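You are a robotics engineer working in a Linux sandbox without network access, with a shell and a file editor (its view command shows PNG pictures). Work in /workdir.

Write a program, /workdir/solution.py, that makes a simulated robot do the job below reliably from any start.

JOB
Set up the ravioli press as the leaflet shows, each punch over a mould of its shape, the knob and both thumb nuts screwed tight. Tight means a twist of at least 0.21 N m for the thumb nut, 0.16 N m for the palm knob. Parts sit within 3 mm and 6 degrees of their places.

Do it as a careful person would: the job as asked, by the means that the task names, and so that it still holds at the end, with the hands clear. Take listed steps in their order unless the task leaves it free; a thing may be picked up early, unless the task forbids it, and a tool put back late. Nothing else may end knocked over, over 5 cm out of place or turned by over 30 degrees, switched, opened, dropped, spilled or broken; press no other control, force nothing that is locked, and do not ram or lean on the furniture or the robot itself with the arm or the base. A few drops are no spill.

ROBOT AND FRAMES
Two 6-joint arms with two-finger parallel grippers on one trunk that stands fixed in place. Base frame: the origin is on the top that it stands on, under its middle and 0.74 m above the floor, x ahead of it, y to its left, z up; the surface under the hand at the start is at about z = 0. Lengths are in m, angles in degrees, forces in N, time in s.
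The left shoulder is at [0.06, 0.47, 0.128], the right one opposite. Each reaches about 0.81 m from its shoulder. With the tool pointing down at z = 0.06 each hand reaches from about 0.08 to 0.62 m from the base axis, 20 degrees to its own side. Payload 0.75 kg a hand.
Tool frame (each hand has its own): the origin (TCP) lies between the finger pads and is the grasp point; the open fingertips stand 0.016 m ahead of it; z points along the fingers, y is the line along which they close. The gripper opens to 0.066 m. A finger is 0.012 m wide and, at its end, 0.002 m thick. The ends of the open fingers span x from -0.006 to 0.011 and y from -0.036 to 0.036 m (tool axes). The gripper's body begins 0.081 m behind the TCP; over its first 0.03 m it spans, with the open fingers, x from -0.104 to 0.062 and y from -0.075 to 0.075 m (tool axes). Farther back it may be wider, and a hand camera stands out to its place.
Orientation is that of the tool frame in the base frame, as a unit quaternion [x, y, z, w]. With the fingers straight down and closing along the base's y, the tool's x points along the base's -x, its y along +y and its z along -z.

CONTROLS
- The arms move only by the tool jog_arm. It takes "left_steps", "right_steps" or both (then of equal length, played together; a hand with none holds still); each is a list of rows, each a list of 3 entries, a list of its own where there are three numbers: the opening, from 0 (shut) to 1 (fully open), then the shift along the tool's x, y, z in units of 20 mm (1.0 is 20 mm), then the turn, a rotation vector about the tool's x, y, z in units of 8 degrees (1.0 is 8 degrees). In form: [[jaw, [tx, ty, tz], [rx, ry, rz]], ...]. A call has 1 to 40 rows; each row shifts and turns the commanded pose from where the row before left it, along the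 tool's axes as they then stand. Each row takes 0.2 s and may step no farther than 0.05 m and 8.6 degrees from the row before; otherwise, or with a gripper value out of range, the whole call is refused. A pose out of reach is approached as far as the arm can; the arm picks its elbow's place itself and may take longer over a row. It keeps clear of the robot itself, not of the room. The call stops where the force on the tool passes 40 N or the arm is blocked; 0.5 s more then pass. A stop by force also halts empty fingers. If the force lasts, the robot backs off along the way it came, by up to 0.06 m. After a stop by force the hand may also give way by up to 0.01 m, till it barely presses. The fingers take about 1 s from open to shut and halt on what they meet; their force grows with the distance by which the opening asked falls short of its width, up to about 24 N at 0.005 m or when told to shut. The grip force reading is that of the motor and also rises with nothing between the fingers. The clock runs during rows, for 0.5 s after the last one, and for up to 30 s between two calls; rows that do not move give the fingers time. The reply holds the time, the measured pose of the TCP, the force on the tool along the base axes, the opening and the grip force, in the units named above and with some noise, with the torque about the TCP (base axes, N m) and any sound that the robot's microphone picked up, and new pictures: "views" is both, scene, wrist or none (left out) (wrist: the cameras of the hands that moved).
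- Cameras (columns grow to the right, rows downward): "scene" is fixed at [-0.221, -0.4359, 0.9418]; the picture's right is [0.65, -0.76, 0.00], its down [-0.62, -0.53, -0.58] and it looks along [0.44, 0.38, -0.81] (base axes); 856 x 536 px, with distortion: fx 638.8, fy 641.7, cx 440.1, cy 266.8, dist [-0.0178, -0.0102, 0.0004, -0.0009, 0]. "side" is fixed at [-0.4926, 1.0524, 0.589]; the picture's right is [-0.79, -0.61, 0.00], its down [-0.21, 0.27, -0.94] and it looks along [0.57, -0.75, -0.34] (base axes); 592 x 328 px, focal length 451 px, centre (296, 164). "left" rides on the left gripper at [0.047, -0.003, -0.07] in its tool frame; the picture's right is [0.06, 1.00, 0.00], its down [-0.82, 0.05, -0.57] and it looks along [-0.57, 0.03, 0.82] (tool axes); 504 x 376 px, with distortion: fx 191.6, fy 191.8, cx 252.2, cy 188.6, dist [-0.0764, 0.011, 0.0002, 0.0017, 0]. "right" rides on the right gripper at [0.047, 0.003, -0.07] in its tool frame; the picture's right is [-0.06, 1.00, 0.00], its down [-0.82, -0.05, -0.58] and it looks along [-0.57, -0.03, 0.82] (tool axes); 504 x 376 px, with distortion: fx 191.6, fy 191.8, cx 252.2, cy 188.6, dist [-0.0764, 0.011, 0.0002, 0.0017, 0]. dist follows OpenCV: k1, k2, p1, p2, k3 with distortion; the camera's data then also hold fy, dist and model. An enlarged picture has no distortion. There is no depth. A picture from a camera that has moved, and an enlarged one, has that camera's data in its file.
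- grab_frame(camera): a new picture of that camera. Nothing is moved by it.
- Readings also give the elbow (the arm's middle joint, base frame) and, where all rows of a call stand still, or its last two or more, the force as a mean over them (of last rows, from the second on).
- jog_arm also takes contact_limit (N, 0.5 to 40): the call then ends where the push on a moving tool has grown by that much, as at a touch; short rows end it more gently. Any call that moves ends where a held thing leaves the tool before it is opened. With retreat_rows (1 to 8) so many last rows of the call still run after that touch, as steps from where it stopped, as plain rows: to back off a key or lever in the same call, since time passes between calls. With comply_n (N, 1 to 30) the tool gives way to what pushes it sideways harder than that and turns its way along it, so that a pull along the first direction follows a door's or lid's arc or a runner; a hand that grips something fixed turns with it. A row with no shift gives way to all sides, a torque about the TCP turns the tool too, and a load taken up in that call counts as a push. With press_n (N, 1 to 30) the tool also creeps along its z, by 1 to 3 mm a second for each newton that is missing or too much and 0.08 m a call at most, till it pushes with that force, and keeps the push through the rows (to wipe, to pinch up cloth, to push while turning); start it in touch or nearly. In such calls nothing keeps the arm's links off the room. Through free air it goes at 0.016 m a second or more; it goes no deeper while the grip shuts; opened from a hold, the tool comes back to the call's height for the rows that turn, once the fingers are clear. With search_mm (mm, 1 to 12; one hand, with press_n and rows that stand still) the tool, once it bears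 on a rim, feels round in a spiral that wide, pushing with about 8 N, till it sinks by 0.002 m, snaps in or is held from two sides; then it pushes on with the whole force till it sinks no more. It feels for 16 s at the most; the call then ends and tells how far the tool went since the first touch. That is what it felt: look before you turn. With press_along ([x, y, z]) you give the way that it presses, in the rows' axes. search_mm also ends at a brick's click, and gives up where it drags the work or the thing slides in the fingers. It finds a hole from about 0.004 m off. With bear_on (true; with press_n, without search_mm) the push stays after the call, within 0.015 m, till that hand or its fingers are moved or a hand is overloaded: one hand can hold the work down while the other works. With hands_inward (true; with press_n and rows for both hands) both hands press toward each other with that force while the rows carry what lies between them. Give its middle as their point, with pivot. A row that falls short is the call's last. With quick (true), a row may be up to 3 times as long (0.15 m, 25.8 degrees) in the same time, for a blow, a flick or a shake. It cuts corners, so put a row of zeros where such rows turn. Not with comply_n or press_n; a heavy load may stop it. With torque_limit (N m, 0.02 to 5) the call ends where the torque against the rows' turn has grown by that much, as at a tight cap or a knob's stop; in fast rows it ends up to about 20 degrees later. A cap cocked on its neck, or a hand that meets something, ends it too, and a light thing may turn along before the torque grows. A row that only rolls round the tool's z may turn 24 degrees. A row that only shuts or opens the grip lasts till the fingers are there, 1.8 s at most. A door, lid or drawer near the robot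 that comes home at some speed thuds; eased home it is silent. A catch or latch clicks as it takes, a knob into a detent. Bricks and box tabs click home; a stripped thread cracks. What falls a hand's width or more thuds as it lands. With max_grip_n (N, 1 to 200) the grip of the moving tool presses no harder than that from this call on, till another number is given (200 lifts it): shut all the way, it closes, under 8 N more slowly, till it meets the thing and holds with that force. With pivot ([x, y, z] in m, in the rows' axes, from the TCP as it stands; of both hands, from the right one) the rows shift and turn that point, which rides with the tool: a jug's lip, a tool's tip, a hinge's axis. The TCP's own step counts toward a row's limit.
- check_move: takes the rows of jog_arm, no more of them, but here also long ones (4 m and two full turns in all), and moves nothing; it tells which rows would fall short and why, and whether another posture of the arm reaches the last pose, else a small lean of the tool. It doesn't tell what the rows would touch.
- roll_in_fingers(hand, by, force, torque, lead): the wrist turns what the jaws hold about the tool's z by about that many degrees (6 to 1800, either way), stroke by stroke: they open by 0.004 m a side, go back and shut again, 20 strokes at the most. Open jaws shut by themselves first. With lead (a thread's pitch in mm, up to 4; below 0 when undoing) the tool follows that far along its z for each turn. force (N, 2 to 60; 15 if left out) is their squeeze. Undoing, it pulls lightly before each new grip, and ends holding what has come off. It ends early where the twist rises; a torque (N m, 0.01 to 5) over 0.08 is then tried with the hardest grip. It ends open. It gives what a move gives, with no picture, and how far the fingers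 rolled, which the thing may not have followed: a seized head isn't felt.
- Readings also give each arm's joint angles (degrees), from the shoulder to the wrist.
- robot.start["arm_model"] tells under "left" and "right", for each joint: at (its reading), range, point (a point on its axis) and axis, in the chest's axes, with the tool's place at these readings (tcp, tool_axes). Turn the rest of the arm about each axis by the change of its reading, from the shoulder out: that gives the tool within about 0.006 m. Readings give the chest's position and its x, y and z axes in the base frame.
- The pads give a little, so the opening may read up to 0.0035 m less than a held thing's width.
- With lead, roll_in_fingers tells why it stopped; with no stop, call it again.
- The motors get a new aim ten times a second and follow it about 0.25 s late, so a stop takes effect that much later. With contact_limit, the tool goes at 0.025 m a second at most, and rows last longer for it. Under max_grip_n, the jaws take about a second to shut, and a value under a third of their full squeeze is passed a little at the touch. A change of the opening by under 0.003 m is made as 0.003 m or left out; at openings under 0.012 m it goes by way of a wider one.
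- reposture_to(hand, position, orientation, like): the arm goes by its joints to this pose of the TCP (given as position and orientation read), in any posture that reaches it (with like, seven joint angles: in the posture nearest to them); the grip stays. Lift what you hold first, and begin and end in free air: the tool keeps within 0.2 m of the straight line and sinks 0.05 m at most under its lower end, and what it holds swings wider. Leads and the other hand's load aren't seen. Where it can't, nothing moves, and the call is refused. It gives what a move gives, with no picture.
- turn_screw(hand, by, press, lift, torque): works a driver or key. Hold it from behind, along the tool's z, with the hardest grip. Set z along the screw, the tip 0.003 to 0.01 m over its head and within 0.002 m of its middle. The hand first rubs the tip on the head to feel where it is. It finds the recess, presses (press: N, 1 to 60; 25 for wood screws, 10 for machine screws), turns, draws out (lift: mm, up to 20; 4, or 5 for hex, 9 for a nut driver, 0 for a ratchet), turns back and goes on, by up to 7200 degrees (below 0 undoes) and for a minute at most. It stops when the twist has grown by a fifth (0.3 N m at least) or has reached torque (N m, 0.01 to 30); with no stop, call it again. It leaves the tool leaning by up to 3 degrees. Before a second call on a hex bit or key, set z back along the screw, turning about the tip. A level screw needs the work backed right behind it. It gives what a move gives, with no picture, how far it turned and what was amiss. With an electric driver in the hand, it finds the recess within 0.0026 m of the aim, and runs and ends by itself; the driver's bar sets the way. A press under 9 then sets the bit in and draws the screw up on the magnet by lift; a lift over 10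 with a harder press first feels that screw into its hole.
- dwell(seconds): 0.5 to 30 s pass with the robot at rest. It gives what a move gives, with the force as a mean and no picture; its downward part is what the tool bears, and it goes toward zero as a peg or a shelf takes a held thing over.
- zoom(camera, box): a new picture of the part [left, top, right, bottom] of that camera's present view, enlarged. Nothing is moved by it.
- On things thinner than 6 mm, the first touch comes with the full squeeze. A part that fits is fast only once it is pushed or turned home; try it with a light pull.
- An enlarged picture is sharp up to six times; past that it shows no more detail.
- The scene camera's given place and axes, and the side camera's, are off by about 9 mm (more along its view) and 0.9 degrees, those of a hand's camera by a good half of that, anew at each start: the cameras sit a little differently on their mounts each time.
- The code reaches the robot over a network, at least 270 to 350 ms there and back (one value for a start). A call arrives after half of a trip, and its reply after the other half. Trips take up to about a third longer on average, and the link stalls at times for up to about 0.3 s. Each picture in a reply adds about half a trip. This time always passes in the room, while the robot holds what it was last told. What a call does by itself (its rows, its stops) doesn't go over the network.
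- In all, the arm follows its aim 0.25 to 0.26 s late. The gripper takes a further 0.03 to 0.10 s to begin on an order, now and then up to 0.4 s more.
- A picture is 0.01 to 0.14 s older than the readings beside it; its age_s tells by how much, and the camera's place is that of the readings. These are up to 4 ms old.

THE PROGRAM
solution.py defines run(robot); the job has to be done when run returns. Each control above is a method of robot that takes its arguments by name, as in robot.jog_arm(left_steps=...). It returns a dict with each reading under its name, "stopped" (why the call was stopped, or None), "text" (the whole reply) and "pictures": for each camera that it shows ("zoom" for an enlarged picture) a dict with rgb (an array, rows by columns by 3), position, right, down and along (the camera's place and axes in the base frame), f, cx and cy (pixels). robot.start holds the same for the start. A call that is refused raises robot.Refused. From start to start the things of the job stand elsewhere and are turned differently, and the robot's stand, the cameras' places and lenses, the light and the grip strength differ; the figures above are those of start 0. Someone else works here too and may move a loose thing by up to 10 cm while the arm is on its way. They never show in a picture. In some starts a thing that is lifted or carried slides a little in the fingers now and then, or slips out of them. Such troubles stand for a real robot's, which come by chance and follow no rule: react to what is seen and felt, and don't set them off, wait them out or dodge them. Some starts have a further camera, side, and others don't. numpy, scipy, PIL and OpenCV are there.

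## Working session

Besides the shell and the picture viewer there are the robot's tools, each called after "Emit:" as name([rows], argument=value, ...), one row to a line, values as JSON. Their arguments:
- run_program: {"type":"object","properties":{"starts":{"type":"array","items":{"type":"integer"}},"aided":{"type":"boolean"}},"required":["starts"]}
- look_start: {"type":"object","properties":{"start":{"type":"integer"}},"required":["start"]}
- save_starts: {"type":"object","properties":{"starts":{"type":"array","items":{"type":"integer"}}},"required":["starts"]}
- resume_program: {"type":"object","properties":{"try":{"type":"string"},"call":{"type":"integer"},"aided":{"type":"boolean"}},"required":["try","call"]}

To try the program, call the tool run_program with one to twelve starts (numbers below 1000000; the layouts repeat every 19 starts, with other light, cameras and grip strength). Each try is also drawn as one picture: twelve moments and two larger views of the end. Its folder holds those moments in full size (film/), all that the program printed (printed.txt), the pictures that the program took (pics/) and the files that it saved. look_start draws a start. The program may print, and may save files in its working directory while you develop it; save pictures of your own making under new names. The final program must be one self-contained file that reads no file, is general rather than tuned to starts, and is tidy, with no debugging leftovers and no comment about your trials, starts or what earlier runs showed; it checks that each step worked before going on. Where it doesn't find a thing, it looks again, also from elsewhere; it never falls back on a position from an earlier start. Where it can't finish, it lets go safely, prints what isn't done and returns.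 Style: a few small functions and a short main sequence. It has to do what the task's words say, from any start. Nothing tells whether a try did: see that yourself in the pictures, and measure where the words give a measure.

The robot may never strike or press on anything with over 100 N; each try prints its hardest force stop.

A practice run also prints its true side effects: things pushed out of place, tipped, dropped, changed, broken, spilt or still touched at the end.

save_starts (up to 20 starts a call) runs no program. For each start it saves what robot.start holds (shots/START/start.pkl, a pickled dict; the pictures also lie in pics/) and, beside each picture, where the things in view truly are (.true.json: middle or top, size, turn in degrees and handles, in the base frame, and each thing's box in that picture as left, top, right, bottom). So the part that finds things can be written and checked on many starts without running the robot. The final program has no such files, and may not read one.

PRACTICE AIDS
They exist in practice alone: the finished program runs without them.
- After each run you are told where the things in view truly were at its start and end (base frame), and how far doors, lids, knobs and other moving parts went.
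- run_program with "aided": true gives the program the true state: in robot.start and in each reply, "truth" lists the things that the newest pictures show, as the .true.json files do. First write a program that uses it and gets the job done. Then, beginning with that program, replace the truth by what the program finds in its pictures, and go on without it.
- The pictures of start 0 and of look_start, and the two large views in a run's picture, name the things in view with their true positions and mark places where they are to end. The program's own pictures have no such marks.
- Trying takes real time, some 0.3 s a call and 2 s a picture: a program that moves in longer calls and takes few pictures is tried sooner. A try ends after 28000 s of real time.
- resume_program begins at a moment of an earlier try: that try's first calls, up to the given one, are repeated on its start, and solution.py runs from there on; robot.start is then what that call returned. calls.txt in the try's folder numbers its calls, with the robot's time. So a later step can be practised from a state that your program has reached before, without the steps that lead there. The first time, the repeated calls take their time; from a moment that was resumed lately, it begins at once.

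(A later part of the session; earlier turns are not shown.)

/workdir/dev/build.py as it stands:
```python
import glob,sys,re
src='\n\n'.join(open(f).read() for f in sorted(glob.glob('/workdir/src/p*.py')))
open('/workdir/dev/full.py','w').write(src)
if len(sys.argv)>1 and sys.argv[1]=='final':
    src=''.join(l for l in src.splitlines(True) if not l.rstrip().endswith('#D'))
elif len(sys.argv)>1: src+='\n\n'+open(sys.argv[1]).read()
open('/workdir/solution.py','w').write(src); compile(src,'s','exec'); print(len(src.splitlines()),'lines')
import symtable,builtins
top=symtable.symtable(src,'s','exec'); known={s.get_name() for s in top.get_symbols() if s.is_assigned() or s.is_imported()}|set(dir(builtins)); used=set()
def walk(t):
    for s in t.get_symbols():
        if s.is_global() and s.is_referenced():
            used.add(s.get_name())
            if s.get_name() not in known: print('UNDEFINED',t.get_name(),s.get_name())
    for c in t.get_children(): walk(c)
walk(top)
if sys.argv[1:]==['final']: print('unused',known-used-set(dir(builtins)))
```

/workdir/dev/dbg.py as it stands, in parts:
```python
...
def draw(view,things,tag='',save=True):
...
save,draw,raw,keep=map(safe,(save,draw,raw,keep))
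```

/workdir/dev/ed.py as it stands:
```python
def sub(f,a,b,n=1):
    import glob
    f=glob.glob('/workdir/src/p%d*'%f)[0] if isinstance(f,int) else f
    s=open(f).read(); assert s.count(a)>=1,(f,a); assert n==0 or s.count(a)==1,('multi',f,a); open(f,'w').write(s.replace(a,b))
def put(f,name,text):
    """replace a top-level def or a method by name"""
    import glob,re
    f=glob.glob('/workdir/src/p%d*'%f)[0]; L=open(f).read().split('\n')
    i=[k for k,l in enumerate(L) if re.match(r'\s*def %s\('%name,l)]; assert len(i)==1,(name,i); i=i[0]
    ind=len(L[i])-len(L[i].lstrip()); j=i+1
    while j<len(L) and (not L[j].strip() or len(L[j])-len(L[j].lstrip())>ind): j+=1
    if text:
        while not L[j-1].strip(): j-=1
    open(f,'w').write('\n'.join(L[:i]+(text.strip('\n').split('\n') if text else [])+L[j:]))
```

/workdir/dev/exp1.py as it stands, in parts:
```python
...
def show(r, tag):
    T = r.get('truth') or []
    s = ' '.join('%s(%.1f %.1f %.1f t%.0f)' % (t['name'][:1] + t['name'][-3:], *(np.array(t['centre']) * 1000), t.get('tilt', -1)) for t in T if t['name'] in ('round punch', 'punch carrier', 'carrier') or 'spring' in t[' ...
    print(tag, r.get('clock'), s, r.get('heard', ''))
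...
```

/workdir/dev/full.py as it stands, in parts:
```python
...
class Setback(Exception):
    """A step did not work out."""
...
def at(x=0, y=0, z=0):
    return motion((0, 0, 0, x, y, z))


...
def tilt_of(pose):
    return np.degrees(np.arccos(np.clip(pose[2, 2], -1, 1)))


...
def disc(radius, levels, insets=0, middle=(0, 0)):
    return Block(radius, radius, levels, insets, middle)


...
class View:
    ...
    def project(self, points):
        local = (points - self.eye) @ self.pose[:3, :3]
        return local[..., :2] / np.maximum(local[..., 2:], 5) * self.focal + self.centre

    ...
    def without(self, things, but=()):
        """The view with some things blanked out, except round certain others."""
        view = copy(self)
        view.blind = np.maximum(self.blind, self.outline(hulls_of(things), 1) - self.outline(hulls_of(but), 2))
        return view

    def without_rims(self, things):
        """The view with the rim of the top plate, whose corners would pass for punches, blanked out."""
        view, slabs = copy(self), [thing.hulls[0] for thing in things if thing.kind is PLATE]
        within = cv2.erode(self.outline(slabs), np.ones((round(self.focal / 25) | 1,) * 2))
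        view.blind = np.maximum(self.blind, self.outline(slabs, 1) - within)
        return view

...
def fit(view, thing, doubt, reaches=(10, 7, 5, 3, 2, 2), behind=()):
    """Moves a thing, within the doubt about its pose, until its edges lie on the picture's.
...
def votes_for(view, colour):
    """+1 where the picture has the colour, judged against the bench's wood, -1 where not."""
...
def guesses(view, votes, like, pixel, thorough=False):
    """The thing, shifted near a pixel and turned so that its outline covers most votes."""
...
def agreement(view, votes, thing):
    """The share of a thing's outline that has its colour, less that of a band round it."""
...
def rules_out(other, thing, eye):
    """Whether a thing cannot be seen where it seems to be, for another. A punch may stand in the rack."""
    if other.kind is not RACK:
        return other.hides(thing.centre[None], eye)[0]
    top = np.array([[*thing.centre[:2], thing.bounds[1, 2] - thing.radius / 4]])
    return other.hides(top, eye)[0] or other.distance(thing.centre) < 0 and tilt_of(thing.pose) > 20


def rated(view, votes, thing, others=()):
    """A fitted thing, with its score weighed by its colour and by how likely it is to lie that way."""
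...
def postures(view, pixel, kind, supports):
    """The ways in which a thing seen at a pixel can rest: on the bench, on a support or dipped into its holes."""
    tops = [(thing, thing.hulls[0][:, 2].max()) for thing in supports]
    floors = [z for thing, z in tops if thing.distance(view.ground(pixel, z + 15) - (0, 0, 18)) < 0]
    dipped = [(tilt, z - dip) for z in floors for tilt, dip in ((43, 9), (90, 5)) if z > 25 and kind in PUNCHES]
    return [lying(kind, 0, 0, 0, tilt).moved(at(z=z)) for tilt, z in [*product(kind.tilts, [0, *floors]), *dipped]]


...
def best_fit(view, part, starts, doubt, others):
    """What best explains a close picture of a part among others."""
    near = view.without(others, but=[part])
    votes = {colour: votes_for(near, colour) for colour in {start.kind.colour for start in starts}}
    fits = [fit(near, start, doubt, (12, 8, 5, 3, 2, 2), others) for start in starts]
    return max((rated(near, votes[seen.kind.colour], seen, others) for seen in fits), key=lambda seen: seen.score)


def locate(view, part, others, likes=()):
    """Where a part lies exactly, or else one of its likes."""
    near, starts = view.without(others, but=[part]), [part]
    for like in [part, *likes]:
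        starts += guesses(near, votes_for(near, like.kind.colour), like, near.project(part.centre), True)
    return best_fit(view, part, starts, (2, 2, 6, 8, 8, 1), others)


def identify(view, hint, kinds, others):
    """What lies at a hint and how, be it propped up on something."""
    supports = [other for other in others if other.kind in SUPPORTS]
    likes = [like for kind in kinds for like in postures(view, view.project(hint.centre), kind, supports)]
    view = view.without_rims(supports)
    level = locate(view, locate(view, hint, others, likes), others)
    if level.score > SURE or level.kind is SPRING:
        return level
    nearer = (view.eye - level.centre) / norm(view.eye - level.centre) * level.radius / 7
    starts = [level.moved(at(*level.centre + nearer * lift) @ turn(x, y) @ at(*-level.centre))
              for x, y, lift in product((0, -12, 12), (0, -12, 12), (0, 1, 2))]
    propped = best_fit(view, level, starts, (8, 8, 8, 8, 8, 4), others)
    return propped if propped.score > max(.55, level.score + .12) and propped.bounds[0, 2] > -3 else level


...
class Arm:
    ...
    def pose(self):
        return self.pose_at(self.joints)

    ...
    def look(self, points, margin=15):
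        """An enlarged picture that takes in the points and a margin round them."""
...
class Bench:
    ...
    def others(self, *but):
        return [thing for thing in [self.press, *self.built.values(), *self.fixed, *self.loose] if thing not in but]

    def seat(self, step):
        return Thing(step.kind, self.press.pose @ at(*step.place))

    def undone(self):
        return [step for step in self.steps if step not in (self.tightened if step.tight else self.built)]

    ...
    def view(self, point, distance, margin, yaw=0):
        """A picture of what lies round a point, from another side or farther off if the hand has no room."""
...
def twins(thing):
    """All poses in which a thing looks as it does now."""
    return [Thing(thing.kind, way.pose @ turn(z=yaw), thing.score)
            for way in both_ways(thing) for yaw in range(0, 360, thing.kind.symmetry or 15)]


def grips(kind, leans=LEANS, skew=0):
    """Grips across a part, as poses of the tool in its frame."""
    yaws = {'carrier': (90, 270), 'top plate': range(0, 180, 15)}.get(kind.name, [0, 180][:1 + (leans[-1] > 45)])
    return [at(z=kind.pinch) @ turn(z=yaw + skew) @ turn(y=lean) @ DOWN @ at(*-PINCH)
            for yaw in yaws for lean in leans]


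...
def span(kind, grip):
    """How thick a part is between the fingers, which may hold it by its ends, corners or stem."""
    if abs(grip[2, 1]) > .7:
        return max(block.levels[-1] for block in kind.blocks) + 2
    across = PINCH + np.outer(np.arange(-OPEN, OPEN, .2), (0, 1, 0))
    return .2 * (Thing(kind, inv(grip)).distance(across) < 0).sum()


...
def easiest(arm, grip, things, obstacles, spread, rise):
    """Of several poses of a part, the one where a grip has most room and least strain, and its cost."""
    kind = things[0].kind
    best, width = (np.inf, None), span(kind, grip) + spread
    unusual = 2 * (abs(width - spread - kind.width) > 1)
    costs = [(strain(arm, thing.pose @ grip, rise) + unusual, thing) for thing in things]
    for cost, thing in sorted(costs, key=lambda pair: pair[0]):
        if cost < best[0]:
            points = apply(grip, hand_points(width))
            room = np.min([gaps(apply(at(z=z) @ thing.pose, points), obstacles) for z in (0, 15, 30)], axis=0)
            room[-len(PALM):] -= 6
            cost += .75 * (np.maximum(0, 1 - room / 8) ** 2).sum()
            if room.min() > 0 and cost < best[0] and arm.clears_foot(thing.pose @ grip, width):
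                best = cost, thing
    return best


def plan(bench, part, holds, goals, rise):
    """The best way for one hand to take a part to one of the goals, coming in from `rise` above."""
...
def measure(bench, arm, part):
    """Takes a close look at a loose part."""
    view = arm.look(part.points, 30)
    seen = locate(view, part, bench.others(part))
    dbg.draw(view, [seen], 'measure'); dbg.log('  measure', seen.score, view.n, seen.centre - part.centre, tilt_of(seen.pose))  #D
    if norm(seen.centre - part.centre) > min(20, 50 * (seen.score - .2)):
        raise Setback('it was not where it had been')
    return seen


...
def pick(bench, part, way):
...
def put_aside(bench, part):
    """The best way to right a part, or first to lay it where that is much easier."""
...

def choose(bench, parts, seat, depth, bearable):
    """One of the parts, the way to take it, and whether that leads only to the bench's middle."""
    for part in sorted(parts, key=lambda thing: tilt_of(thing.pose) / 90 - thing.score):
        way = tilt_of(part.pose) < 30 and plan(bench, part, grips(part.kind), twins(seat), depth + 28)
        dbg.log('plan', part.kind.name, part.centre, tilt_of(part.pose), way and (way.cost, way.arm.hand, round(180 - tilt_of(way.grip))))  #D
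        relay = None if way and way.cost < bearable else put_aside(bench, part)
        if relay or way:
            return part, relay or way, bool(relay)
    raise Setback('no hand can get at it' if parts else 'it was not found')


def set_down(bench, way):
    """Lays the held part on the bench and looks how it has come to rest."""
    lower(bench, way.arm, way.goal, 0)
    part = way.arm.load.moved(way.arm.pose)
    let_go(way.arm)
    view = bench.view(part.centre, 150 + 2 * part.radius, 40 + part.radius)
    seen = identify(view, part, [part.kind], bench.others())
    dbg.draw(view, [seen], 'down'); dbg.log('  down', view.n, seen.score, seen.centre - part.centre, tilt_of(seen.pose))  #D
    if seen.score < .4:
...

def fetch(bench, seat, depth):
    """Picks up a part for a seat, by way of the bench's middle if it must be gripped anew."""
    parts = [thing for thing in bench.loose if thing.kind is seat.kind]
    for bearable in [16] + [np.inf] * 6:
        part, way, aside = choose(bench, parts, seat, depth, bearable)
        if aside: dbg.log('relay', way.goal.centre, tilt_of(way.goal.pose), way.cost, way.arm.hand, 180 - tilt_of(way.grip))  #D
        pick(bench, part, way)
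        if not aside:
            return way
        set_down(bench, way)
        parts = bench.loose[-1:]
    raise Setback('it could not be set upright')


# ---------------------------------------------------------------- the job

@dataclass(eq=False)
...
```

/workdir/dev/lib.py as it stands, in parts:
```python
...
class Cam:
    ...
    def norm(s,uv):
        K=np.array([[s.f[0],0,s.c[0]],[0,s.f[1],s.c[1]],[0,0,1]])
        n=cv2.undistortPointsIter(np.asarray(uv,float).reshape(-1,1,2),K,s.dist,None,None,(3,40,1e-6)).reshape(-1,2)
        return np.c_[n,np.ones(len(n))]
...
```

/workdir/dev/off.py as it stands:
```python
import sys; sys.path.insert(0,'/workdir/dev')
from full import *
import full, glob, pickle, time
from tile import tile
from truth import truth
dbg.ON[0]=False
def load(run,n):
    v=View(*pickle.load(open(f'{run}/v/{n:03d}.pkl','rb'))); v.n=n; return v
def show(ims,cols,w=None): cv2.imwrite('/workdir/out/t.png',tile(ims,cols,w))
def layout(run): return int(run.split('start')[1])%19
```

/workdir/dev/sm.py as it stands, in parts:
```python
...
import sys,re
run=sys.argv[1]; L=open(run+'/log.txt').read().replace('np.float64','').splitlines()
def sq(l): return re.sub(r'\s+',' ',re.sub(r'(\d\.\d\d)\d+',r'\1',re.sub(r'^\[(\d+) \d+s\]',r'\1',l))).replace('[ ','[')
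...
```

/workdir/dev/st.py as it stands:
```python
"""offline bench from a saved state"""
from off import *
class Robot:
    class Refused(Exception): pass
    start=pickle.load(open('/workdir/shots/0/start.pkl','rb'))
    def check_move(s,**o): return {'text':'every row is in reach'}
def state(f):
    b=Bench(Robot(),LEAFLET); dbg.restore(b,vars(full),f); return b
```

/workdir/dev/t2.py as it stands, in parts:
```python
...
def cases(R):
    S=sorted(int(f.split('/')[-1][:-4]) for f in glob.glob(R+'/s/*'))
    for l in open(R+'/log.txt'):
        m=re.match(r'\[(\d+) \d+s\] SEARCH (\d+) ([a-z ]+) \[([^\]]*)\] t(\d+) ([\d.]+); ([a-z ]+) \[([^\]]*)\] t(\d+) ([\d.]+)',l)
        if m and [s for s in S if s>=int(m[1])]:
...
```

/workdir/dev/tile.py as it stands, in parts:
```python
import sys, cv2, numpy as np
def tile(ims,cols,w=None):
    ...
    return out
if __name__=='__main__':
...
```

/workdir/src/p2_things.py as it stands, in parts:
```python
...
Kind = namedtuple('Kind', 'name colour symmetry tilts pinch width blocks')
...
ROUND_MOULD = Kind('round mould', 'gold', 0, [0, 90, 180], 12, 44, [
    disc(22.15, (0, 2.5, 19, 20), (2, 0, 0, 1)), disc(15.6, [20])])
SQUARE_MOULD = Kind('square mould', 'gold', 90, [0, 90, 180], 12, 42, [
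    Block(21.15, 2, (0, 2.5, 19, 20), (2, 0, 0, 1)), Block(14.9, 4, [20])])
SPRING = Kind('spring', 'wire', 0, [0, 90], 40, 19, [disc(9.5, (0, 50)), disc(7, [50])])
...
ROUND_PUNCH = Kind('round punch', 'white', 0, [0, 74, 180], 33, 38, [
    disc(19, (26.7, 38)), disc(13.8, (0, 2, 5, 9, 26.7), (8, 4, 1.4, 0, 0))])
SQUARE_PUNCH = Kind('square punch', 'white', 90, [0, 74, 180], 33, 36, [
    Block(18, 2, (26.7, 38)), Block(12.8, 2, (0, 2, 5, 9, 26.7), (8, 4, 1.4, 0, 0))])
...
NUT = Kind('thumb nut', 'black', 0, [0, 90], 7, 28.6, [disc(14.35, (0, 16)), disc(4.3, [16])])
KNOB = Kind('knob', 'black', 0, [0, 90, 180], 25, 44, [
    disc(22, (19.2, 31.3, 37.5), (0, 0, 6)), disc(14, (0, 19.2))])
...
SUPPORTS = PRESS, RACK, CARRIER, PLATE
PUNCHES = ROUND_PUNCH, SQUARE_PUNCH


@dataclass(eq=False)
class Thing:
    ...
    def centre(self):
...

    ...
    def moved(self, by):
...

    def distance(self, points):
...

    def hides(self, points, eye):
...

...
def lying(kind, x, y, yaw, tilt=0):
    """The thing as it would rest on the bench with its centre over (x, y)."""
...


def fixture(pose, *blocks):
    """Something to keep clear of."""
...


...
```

View /workdir/runs/035_start230/film.png

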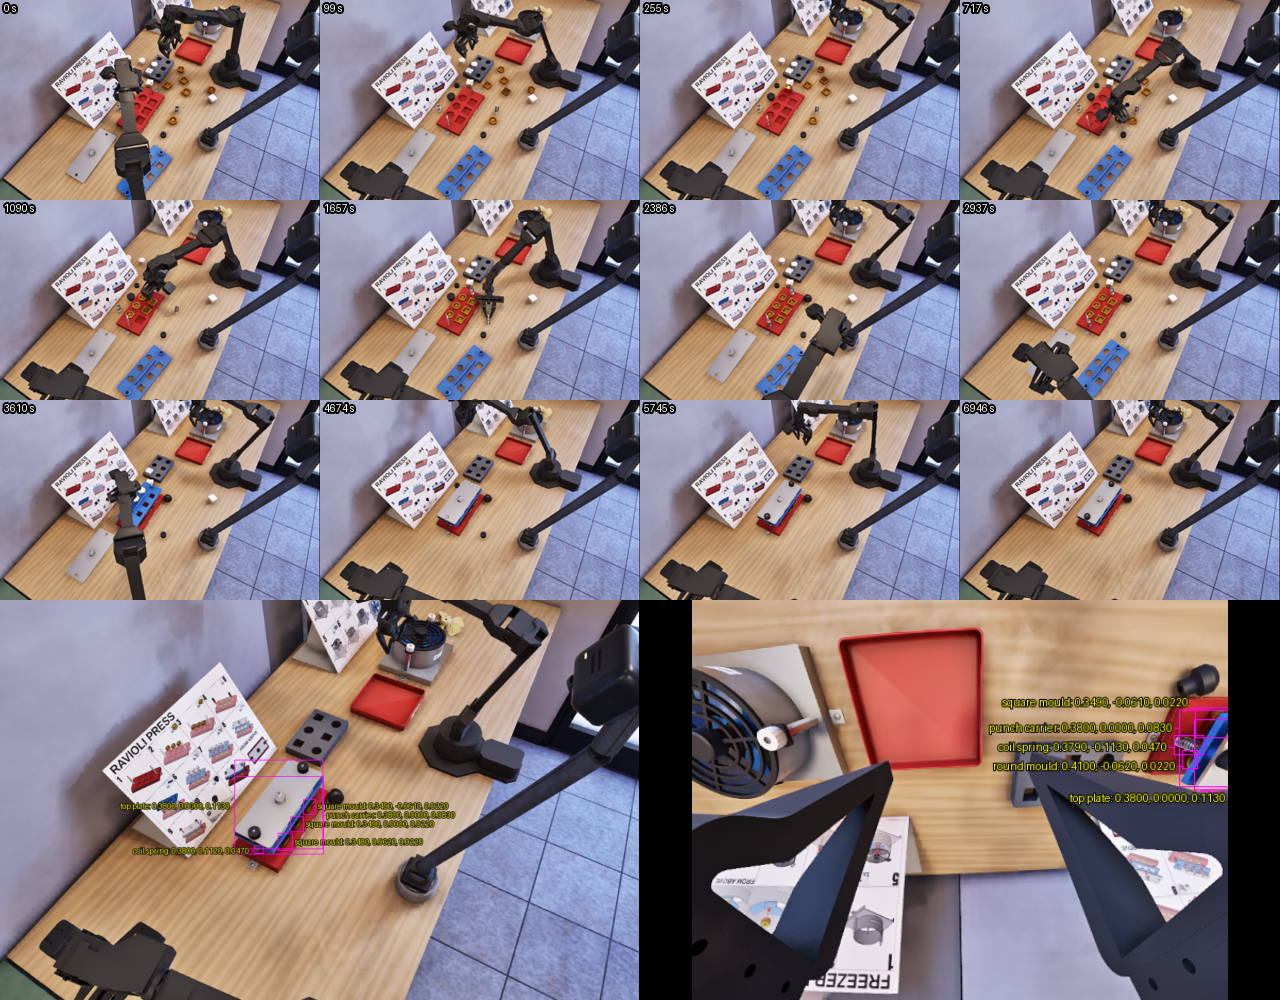

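```bash
cd /workdir && python - <<'E'
import sys; sys.path.insert(0,'/workdir/dev')
from ed import *
sub(2,"Kind('knob', 'black', 0, [0, 90, 180]","Kind('knob', 'black', 0, [0, 67, 180]")
E
python dev/build.py; for r in 236 239; do grep -E "DROP|SETBACK|plan (spring|round punch)|relay|SEARCH [0-9]+ spring" runs/035_start$r/log.txt | sed 's/  */ /g; s/np.float64//' | cut -c1-120 | tail -24; done; grep -B3 -A1 -E "SETBACK (round mould the fing|square punch no)" runs/035_start230/log.txt | sed 's/  */ /g'| cut -c1-130
```

```text
1387 lines
[1072 1242s] plan spring [453.5 17.42 9.5 ] 90.00 False
[1072 1268s] SETBACK spring no hand can get at it
[1174 1387s] SEARCH 262 spring [444. 15. 25.] t0 0.56; spring [448. 18. 10.] t90 0.42;
[1177 1391s] SEARCH 263 spring [527. 337. 25.] t0 0.32; spring [528. 334. 25.] t0 0.27;
[1182 1397s] SEARCH 264 spring [ 374. -228. 37.] t90 0.22; spring [ 390. -233. 37.] t90 0.09;
[1187 1403s] SEARCH 265 spring [207. 176. 25.] t0 0.22; spring [212. 176. 25.] t0 0.00;
[1190 1405s] SEARCH 266 spring [225. 157. 25.] t0 0.22; spring [230. 156. 25.] t0 0.22;
[1195 1411s] SEARCH 267 spring [ 421. -365. 25.] t0 0.21; spring [ 427. -367. 37.] t90 0.08;
[1198 1414s] SEARCH 268 spring [ 397. -237. 25.] t0 0.21; spring [ 397. -238. 25.] t0 0.03;
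[1204 1421s] SEARCH 269 spring [ 62. 321. 25.] t0 0.20; spring [ 67. 319. 34.] t0 0.16;
[1204 1421s] plan spring [448.5 17.75 9.5 ] 90.00 False
[1204 1446s] SETBACK spring no hand can get at it
[1313 1576s] plan spring [451.85 35.75 9.5 ] 90.00 False
[1313 1602s] SETBACK spring no hand can get at it
[1415 1721s] SEARCH 322 spring [447. 31. 25.] t0 0.55; spring [452. 24. 25.] t0 0.40;
[1418 1724s] SEARCH 323 spring [441. 17. 25.] t0 0.50; spring [448. 27. 25.] t0 0.36;
[1422 1728s] SEARCH 324 spring [ 64. 328. 25.] t0 0.40; spring [ 70. 317. 34.] t0 0.19;
[1425 1732s] SEARCH 325 spring [523. 338. 30.] t0 0.35; spring [527. 336. 25.] t0 0.21;
[1428 1735s] SEARCH 326 spring [217. 167. 25.] t0 0.34; spring [230. 154. 25.] t0 0.23;
[1431 1738s] SEARCH 327 spring [235. 165. 25.] t0 0.20; spring [233. 153. 25.] t0 0.20;
[1431 1739s] plan spring [451.78 24.36 25. ] 0.00 ((2.3571086390385743), 'left', 12)
[1434 1743s] SETBACK spring it was not where it had been
[1531 1842s] plan spring [453.65 16.32 9.5 ] 90.00 False
[1531 1868s] SETBACK spring no hand can get at it
[1013 1060s] !!DROP round punch [430.75 -73.31 148.41]
[1014 1061s] SETBACK round punch dropped for practice
[1084 1123s] plan round punch [ 485.42 -162.77 19.22] 0.36 ((3.05807817188276), 'right', 16)
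[1089 1131s] SETBACK round punch it was not where it had been
[1156 1191s] plan round punch [ 604.16 -265.83 19.12] 0.44 ((3.1428878880286515), 'right', 16)
[1194 1238s] plan round punch [ 506.75 -243.19 19.98] 74.40 False
[1194 1245s] relay [190. -70. 19.] 0.00 15.68 right 40.00
[1223 1278s] plan round punch [189.61 -70.43 19.37] 0.86 ((0.03900984804944057), 'left', 0)
[1256 1319s] plan round punch [409.71 -57.81 19.93] 73.95 False
[1256 1335s] SETBACK round punch no hand can get at it
[1392 1459s] plan round punch [409.72 -57.73 19.95] 73.87 False
[1392 1475s] SETBACK round punch no hand can get at it
[1471 1560s] plan round punch [408.85 -58.9 20.07] 73.26 False
[1471 1578s] SETBACK round punch no hand can get at it
[1543 1650s] plan round punch [409.63 -58.03 19.83] 74.38 False
[1543 1666s] SETBACK round punch no hand can get at it
[1614 1735s] plan round punch [409.56 -57.72 19.89] 73.99 False
[1614 1752s] SETBACK round punch no hand can get at it
[1685 1820s] plan round punch [409.73 -57.43 19.96] 73.78 False
[1685 1836s] SETBACK round punch no hand can get at it
[1756 1933s] plan round punch [409.47 -57.96 19.96] 73.71 False
[1756 1949s] SETBACK round punch no hand can get at it
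[1827 2047s] plan round punch [409.83 -57.66 19.92] 74.02 False
[1827 2064s] SETBACK round punch no hand can get at it
[223 252s] settle 3 [0.26 0.94 0. ] [ 0.51 -0.42 0.04] [ 0.04 0.23 -0.43 -0.48 0.04 0.21] [ 0. -1.]
[224 253s] settle 4 [-0.19 0.19 -0.35] [ 0.26 -0.22 0.14] [ 0.01 0.17 -0.36 -0.51 0.09 0.21] [ 0. -1.]
[225 254s] grip 15.80 [-0.22 -0.27 -0.24 0.06 0.05 0.33]
[225 254s] SETBACK round mould the fingers did not close on it squarely
[229 257s] travel right 900 103.09 0.89 [411.71 -48.17 103.09] [ 50.75 54.67 35.88 0.31 87.38 -41.44]
--
[311 355s] settle 4 [-0.76 1.12 -0.22] [ 0.3 -0.28 0.35] [ 0.02 0.43 -0.31 -0.42 -0. 0.07] [0. 1.]
[312 356s] settle 5 [ 0.17 -0.5 -0.41] [ 0.29 -0.2 -0.22] [-0.11 0.38 -0.28 -0.41 0. 0.16] [0. 1.]
[313 357s] grip 15.80 [ 0.37 0.23 0.24 -0.12 0.27 0.57]
[313 357s] SETBACK round mould the fingers did not close on it squarely
[321 361s] travel right 900 163.09 0.00 [414.96 -48.87 103.09] [ 50.44 55.17 34.97 0.31 87.79 -31.75]
--
[2203 2516s] SEAT 434 square punch 1.00 [-0.01 -0.01 0.54 -0.22 -0.1 0.09] 0.98
[2203 2516s] SAVED 2203 3739.40 14
[2203 2516s] plan square punch [ 471.93 -249.16 19.38] 0.94 None
[2203 2517s] SETBACK square punch no hand can get at it
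[2204 2518s] travel right 900 220.00 0.00 [ 300. -500. 280.] [ -6.55 -10.04 90.41 0.31 97.57 -5.67]
```

```bash
cd /workdir && python - <<'E'
import sys; sys.path.insert(0,'/workdir/dev')
from ed import *
sub(3,"- (0, 0, 18)) < 0]","- (0, 0, 18)) < 12]")
E
python dev/build.py; cd dev; cat > z.py <<'E'
from st import *
b=state('/workdir/runs/035_start239/s/1256.pkl')
p=[t for t in b.loose if t.kind is ROUND_PUNCH][0]; print(p.pose[:3,2])
for t in sorted(b.others(p),key=lambda t:t.distance(p.centre))[:5]: print(t.kind.name,t.centre,t.distance(p.centre))
n=min((t for t in b.loose if t is not p and t.kind.pinch),key=lambda t:norm(t.centre-p.centre))
w=put_aside(b,n); print(n.kind.name,w and w.cost); b.loose.remove(n); w=put_aside(b,p); print(w and w.cost)
E
python z.py; python t2.py 035_start236 262 322 323
```

```text
1387 lines
[-0.92  0.27  0.28]
press [330.62  99.72  57.75] 26.155371004506016
square punch [369.79 -81.65  19.34] 28.089414372923557
carrier [330.62  99.72  83.  ] 52.07051439788728
rack [ 395.58 -204.47   15.51] 54.30708186279519
fixture [330.81 -46.28   3.  ] 66.88478087609887
square punch 1.348595363570029
22.803226443016985
tart236 262 spring [444.  15.  25.] t0 0.56 | t90 0.42 -> [448.  18.   9.] t90 0.42 1s
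tart236 322 spring [447.  31.  25.] t0 0.55 | t0 0.40 -> [450.  28.  25.] t0 0.43 1s
tart236 323 spring [441.  17.  25.] t0 0.50 | t0 0.36 -> [453.  22.  10.] t90 0.31 1s
```

View /workdir/out/t.png

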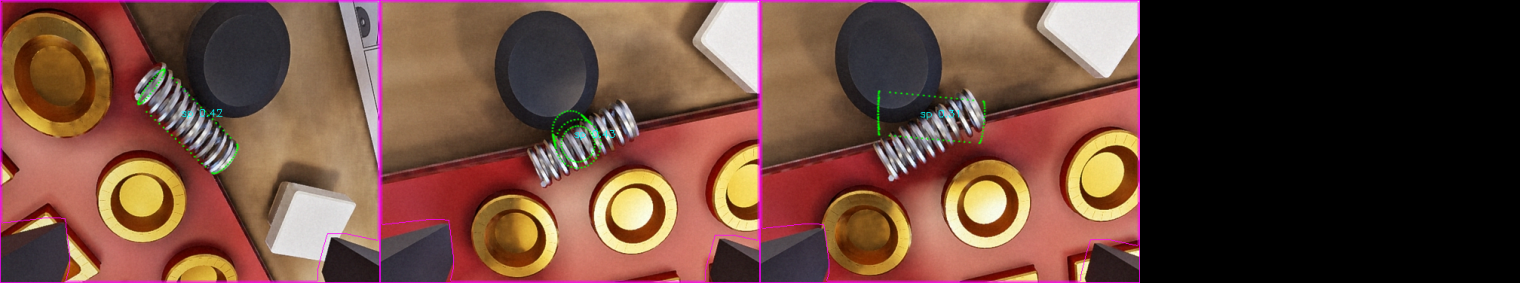

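```bash
cd /workdir/dev; cat > z.py <<'E'
from t2 import *
R='/workdir/runs/035_start236'; ims=[]
for c in cases(R):
  if c[0] in(262,322,323):
    n,s,k,p,t,sc,*old=c; b=state(R+'/s/%d.pkl'%s); b.loose=[x for x in b.loose if x.kind is not k]
    h=lying(k,*p[:2],0,t); v=load(R,n); O=b.others(); S=[o for o in O if o.kind in SUPPORTS]
    near=v.without(O,but=[h]); vo=votes_for(near,'wire')
    for like in postures(v,v.project(h.centre),k,S):
        G=list(guesses(near,vo,like,near.project(h.centre),True)); f=best_fit(v,h,G,(2,2,6,8,8,1),O); print(n,like.centre[2],round(tilt_of(like.pose)),G[0].centre,round(agreement(near,vo,G[0]),2),f.centre,round(f.score,2))
    im=dbg.draw(near,[f],save=False); im[vo>0,2]=255; ims.append(im)
show(ims,3,500)
E
python z.py
```

```text
262 25.0 0 [452.69  15.    25.  ] 0.75 [452.04  15.18  25.  ] 0.4
262 47.0 0 [451.24  25.71  47.  ] 0.74 [451.18  25.02  47.  ] 0.4
262 9.500000000000002 90 [449.02  16.86   9.5 ] 0.84 [448.71  17.52   9.5 ] 0.56
262 31.5 90 [447.56  27.57  31.5 ] 0.86 [449.5   27.32  31.5 ] 0.51
322 25.0 0 [452.22  27.52  25.  ] 0.48 [452.72  27.26  25.  ] 0.29
322 47.0 0 [455.32  30.06  47.  ] 0.51 [455.96  29.65  47.  ] 0.24
322 9.500000000000002 90 [441.34  35.65   9.5 ] 0.68 [447.35  26.16   9.5 ] 0.3
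322 31.5 90 [444.44  38.19  31.5 ] 0.6 [445.25  38.43  31.5 ] 0.25
323 25.0 0 [451.43  22.22  25.  ] 0.6 [450.11  22.8   25.  ] 0.37
323 47.0 0 [454.23  21.62  47.  ] 0.66 [454.97  21.33  47.  ] 0.32
323 9.500000000000002 90 [449.46  10.98   9.5 ] 0.65 [448.67  10.71   9.5 ] 0.4
323 31.5 90 [452.26  13.86  31.5 ] 0.49 [446.86  29.78  31.5 ] 0.21
```

View /workdir/out/t.png

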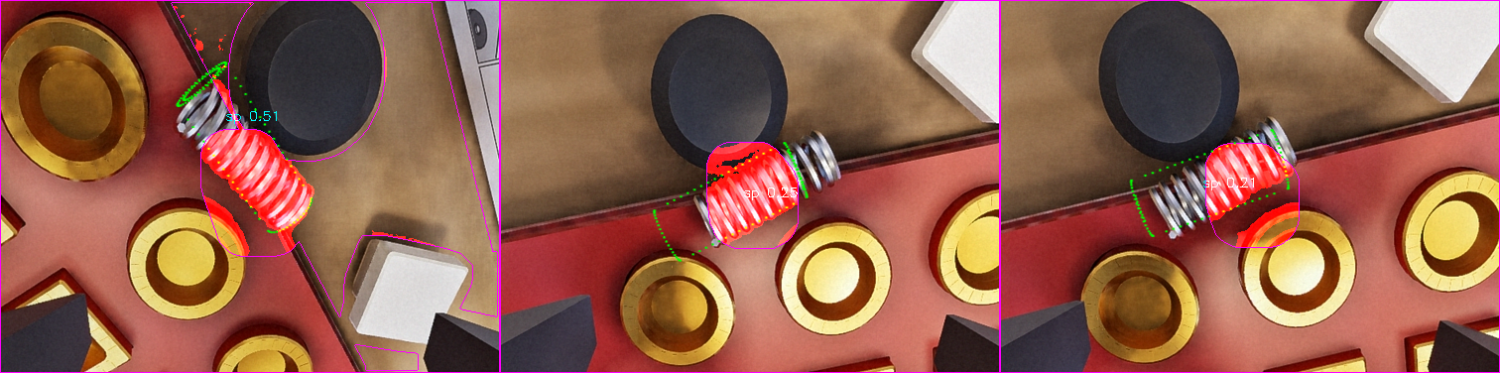

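```bash
cd /workdir && python - <<'E'
import sys; sys.path.insert(0,'/workdir/dev')
from ed import *
sub(3,"        return other.hides(thing.centre[None], eye)[0]\n","        return other.hides(thing.centre[None], eye)[0] or other.distance(thing.centre) < 5\n")
put(3,'best_fit','''
def best_fit(view, starts, doubt, others):
    """What best explains a close picture of a part among others."""
    votes = {colour: votes_for(view, colour) for colour in {start.kind.colour for start in starts}}
    fits = [fit(view, start, doubt, (12, 8, 5, 3, 2, 2), others) for start in starts]
    return max((rated(view, votes[seen.kind.colour], seen, others) for seen in fits), key=lambda seen: seen.score)
''')
put(3,'locate','''
def locate(view, part, others, likes=()):
    """Where a part lies exactly, or else one of its likes."""
    starts = [part]
    for like in [part, *likes]:
        starts += guesses(view, votes_for(view, like.kind.colour), like, view.project(part.centre), True)
    return best_fit(view, starts, (2, 2, 6, 8, 8, 1), others)
''')
sub(3,"    view = view.without_rims(supports)\n    level","    around = fixture(at(*hint.centre), disc(28, (0, 1)))\n    view = view.without(others, but=[hint, around]).without_rims(supports)\n    level")
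sub(3,"best_fit(view, level, starts,","best_fit(view, starts,")
sub(6,"""    view = arm.look(part.points, 30)
""","""    view = arm.look(part.points, 30).without(bench.others(part), but=[part])
""")
put(6,'choose','''
def choose(bench, parts, seat, depth, bearable):
    """A part, the way to take it, and whether that leads only to the bench's middle.

    It is one of the given parts, or else a neighbour that shuts them in.
    """
    for part in sorted(parts, key=lambda thing: tilt_of(thing.pose) / 90 - thing.score):
        way = tilt_of(part.pose) < 30 and plan(bench, part, grips(part.kind), twins(seat), depth + 28)
        dbg.log('plan', part.kind.name, part.centre, tilt_of(part.pose), way and (way.cost, way.arm.hand, round(180 - tilt_of(way.grip))))  #D
        relay = None if way and way.cost < bearable else put_aside(bench, part)
        if relay or way:
            return part, relay or way, bool(relay)
    for neighbour in sorted(bench.loose, key=lambda thing: thing.distance(parts[0].centre)):
        is_near = neighbour.distance(parts[0].centre) < 70
        relay = is_near and neighbour.kind in SMALL_PARTS and neighbour not in parts and put_aside(bench, neighbour)
        if relay:
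            return neighbour, relay, True
    raise Setback('no hand can get at it')
''')
put(6,'fetch','''
def fetch(bench, seat, depth):
    """Picks up a part for a seat, by way of the bench's middle if it must be gripped anew."""
    parts = [thing for thing in bench.loose if thing.kind is seat.kind]
    if not parts:
        raise Setback('it was not found')
    for bearable in [16] + [np.inf] * 6:
        part, way, aside = choose(bench, parts, seat, depth, bearable)
        if aside: dbg.log('relay', way.goal.centre, tilt_of(way.goal.pose), way.cost, way.arm.hand, 180 - tilt_of(way.grip), part.kind.name)  #D
        pick(bench, part, way)
        if not aside:
            return way
        set_down(bench, way)
        parts = bench.loose[-1:] if part in parts else parts
    raise Setback('it could not be set upright')
''')
sub(2,"PUNCHES = ROUND_PUNCH, SQUARE_PUNCH\n","PUNCHES = ROUND_PUNCH, SQUARE_PUNCH\nSMALL_PARTS = ROUND_MOULD, SQUARE_MOULD, SPRING, *PUNCHES, NUT, KNOB\n")
E
python dev/build.py; cd dev; python t2.py 035_start236 262 322 323;  cp ../out/t.png ../out/a.png; python t2.py 035_start230 219 239 280 299;  cp ../out/t.png ../out/b.png;  python t2.py 035_start233 381 400 424 442;  cp ../out/t.png ../out/c.png; python tile.py 1 1520 ../out/[abc].png; cat > z.py <<'E'
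from st import *
b=state('/workdir/runs/035_start239/s/1256.pkl'); s=b.undone()[0]
p,w,a=choose(b,[t for t in b.loose if t.kind is s.kind],b.seat(s),21,16); print(p.kind.name,w.cost)
b=state('/workdir/runs/035_start236/s/1204.pkl'); s=b.undone()[0]; t=[t for t in b.loose if t.kind is SPRING][0]; b.loose.remove(t); t=t.moved(at(0,3,22)); b.loose.append(t)
p,w,a=choose(b,[t],b.seat(s),21,16); print(p.kind.name,w.cost,span(p.kind,w.grip),b.press.distance((*t.centre[:2],15)))
E
python z.py
```

```text
1398 lines
tart236 262 spring [444.  15.  25.] t0 0.56 | t90 0.42 -> [448.  25.  31.] t90 0.53 1s
tart236 322 spring [447.  31.  25.] t0 0.55 | t0 0.40 -> [448.  24.  31.] t90 0.47 1s
tart236 323 spring [441.  17.  25.] t0 0.50 | t0 0.36 -> [448.  26.  31.] t90 0.47 1s
tart230 219 knob [ 286. -133.   19.] t0 0.38 | t2 0.21 -> [ 286. -133.   21.] t68 0.58 1s
tart230 239 knob [ 285. -133.   19.] t0 0.37 | t0 0.22 -> [ 286. -134.   22.] t68 0.60 1s
tart230 280 knob [ 286. -133.   19.] t0 0.37 | t1 0.24 -> [ 286. -133.   21.] t68 0.70 1s
tart230 299 knob [ 282. -134.   19.] t1 0.39 | t88 0.27 -> [ 286. -133.   21.] t68 0.58 1s
tart233 381 knob [ 92. 286.  19.] t0 0.40 | t1 0.19 -> [ 93. 290.  20.] t67 0.74 1s
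tart233 400 knob [ 90. 286.  19.] t0 0.37 | t89 0.18 -> [ 93. 290.  21.] t68 0.74 1s
tart233 424 knob [ 87. 289.  19.] t1 0.32 | t1 0.20 -> [ 93. 290.  20.] t67 0.74 1s
tart233 442 knob [ 92. 292.  22.] t89 0.40 | t88 0.26 -> [ 92. 290.  20.] t67 0.74 1s
square punch 1.348595363570029
spring 44.38995065953477 52 1.8946409616472693
```

View /workdir/out/t.png

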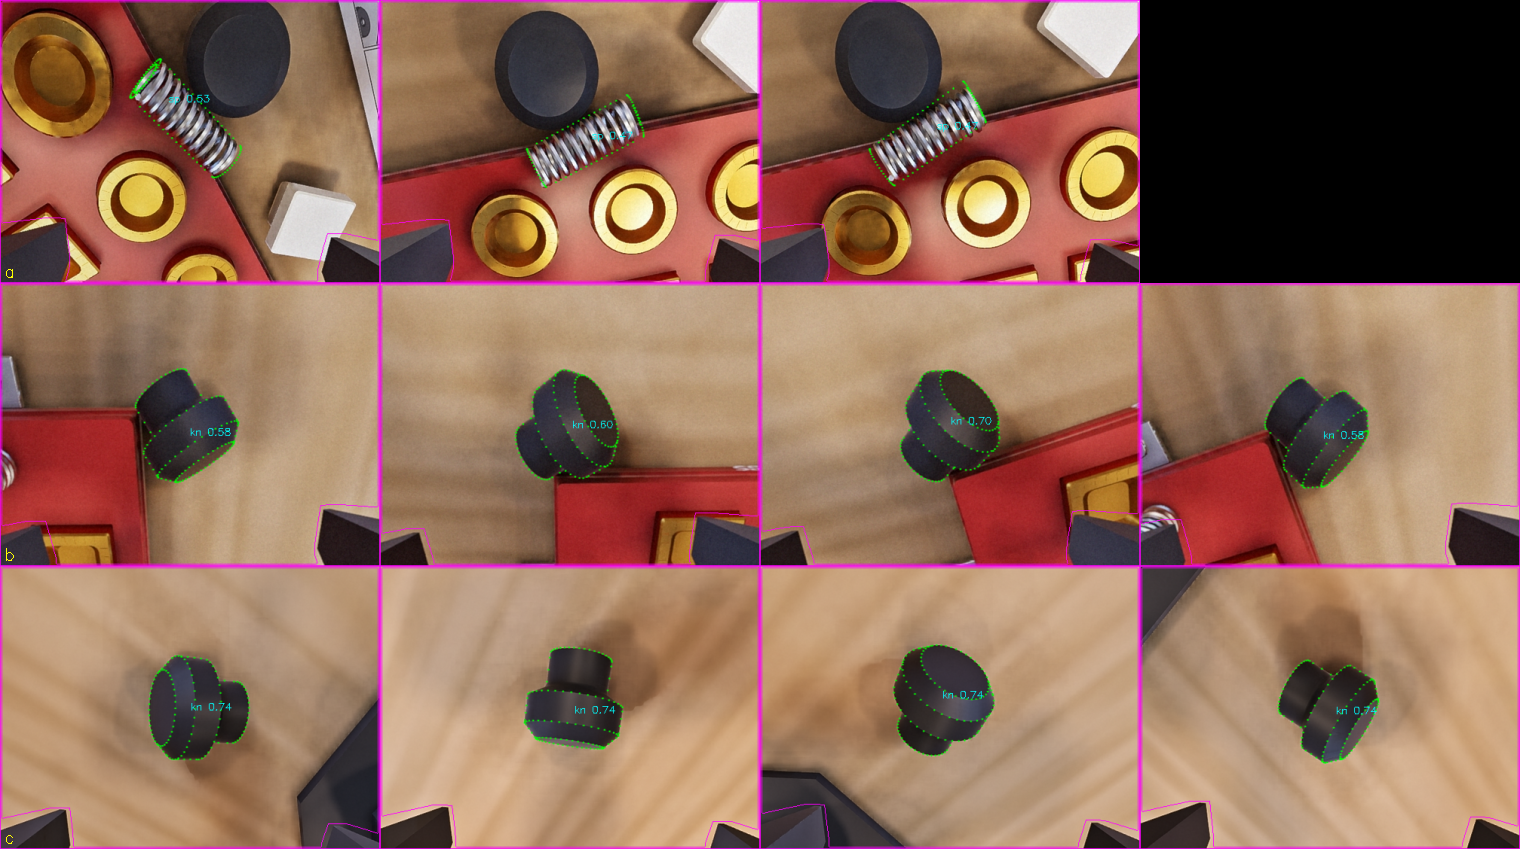

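```bash
cd /workdir && python - <<'E'
import sys; sys.path.insert(0,'/workdir/dev')
from ed import *
sub(3,"    around = fixture(at(*hint.centre), disc(28, (0, 1)))\n","    around = fixture(at(*hint.centre), disc(28, (0, 1)))  # takes in a small part however it lies\n")
sub(6,"""** 2).sum()
            if room.min() > 0 and""","""** 2).sum() + 25 * (room.min() < 0)
            if room.min() > -2.5 and""")
E
python dev/build.py; echo /workdir/runs/035_start236/s/$(ls runs/035_start236/s | sort -n | tr '\n' ' '); grep SETBACK runs/035_start236/log.txt | head -4
```

```text
1398 lines
/workdir/runs/035_start236/s/100.pkl 127.pkl 156.pkl 172.pkl 251.pkl 304.pkl 341.pkl 372.pkl 396.pkl 499.pkl 531.pkl 547.pkl 715.pkl 749.pkl 859.pkl 975.pkl 1072.pkl 1204.pkl 1313.pkl 1431.pkl 1434.pkl 1531.pkl 1535.pkl
[172 204s] SETBACK round mould it was not where it had been
[396 438s] SETBACK square mould dropped for practice
[547 593s] SETBACK spring dropped for practice
[749 819s] SETBACK spring no hand can get at it
```

```bash
cd /workdir && echo /workdir/runs/035_start236/s/547.pkl > dev/resume.txt
```

```text
(no output)
```

Emit:
resume_program(try="035_start236", call=547)

```text
start 236: the program ran to its end; ended at 4375 s after 1924 calls; force stops 0; side effects: none; picture: runs/036_start236/film.png
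truly, at the start (base frame, m): round mould middle [0.478, -0.133, 0.01], turned 122.0 degrees; round punch middle [0.336, -0.291, 0.019], turned 109.0 degrees; round mould middle [0.134, -0.348, 0.01], turned 72.0 degrees; round punch middle [0.097, -0.242, 0.019], turned 113.0 degrees; round mould middle [0.325, -0.399, 0.01], turned 54.0 degrees; round punch middle [0.544, -0.294, 0.019], turned 110.0 degrees; square mould middle [0.34, -0.206, 0.01], turned 30.0 degrees; square punch middle [0.548, -0.363, 0.019], turned -150.0 degrees; square mould middle [0.254, -0.201, 0.01], turned -38.0 degrees; square punch middle [0.48, -0.059, 0.019], turned -44.0 degrees; square mould middle [0.247, -0.315, 0.01], turned -73.0 degrees; square punch middle [0.517, -0.463, 0.019], turned -96.0 degrees; punch carrier middle [0.149, 0.234, 0.011], turned 133.0 degrees; top plate middle [0.53, 0.326, 0.019], turned -157.0 degrees; coil spring middle [0.157, -0.132, 0.025], turned 95.0 degrees; coil spring middle [0.495, 0.097, 0.025], turned -130.0 degrees
truly, at the end (base frame, m): round mould middle [0.411, -0.062, 0.022], turned 138.0 degrees; round punch middle [0.336, -0.291, 0.019], turned 109.0 degrees; round mould middle [0.411, 0.062, 0.022], turned -102.0 degrees; round punch middle [0.097, -0.242, 0.019], turned 113.0 degrees; round mould middle [0.411, -0.001, 0.022], turned 83.0 degrees; round punch middle [0.544, -0.294, 0.019], turned 110.0 degrees; square mould middle [0.349, 0.062, 0.022], turned 90.0 degrees; square punch middle [0.548, -0.363, 0.019], turned -150.0 degrees; square mould middle [0.349, 0.0, 0.022], turned 0.0 degrees; square punch middle [0.249, -0.023, 0.019], turned -13.0 degrees; square mould middle [0.349, -0.062, 0.022], turned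 0.0 degrees; square punch middle [0.517, -0.463, 0.019], turned -96.0 degrees; punch carrier middle [0.402, 0.013, 0.043], turned -139.0 degrees; top plate middle [0.53, 0.326, 0.019], turned -157.0 degrees; coil spring middle [0.381, -0.113, 0.047], turned 93.0 degrees; coil spring middle [0.38, 0.113, 0.047], turned -85.0 degrees
carrier: something is in the way of the hand
carrier: stopped in row 28 (left hand): the held thing left the tool; the commanded pose is now the measured one
round mould: no hand can take the carrier off the press
round mould: no hand can take the carrier off the press
round mould: no hand can take the carrier off the press
round mould: no hand can take the carrier off the press
round mould: no hand can take the carrier off the press
round mould: no hand can take the carrier off the press
round mould: no hand can take the carrier off the press
round mould: no hand can take the carrier off the press
Stopped, as no hand can take the carrier off the press. Not done: round mould, round mould, square mould, square mould, carrier, round punch, round punch, round punch, square punch, square punch, square punch, top plate, thumb nut, thumb nut, knob
```

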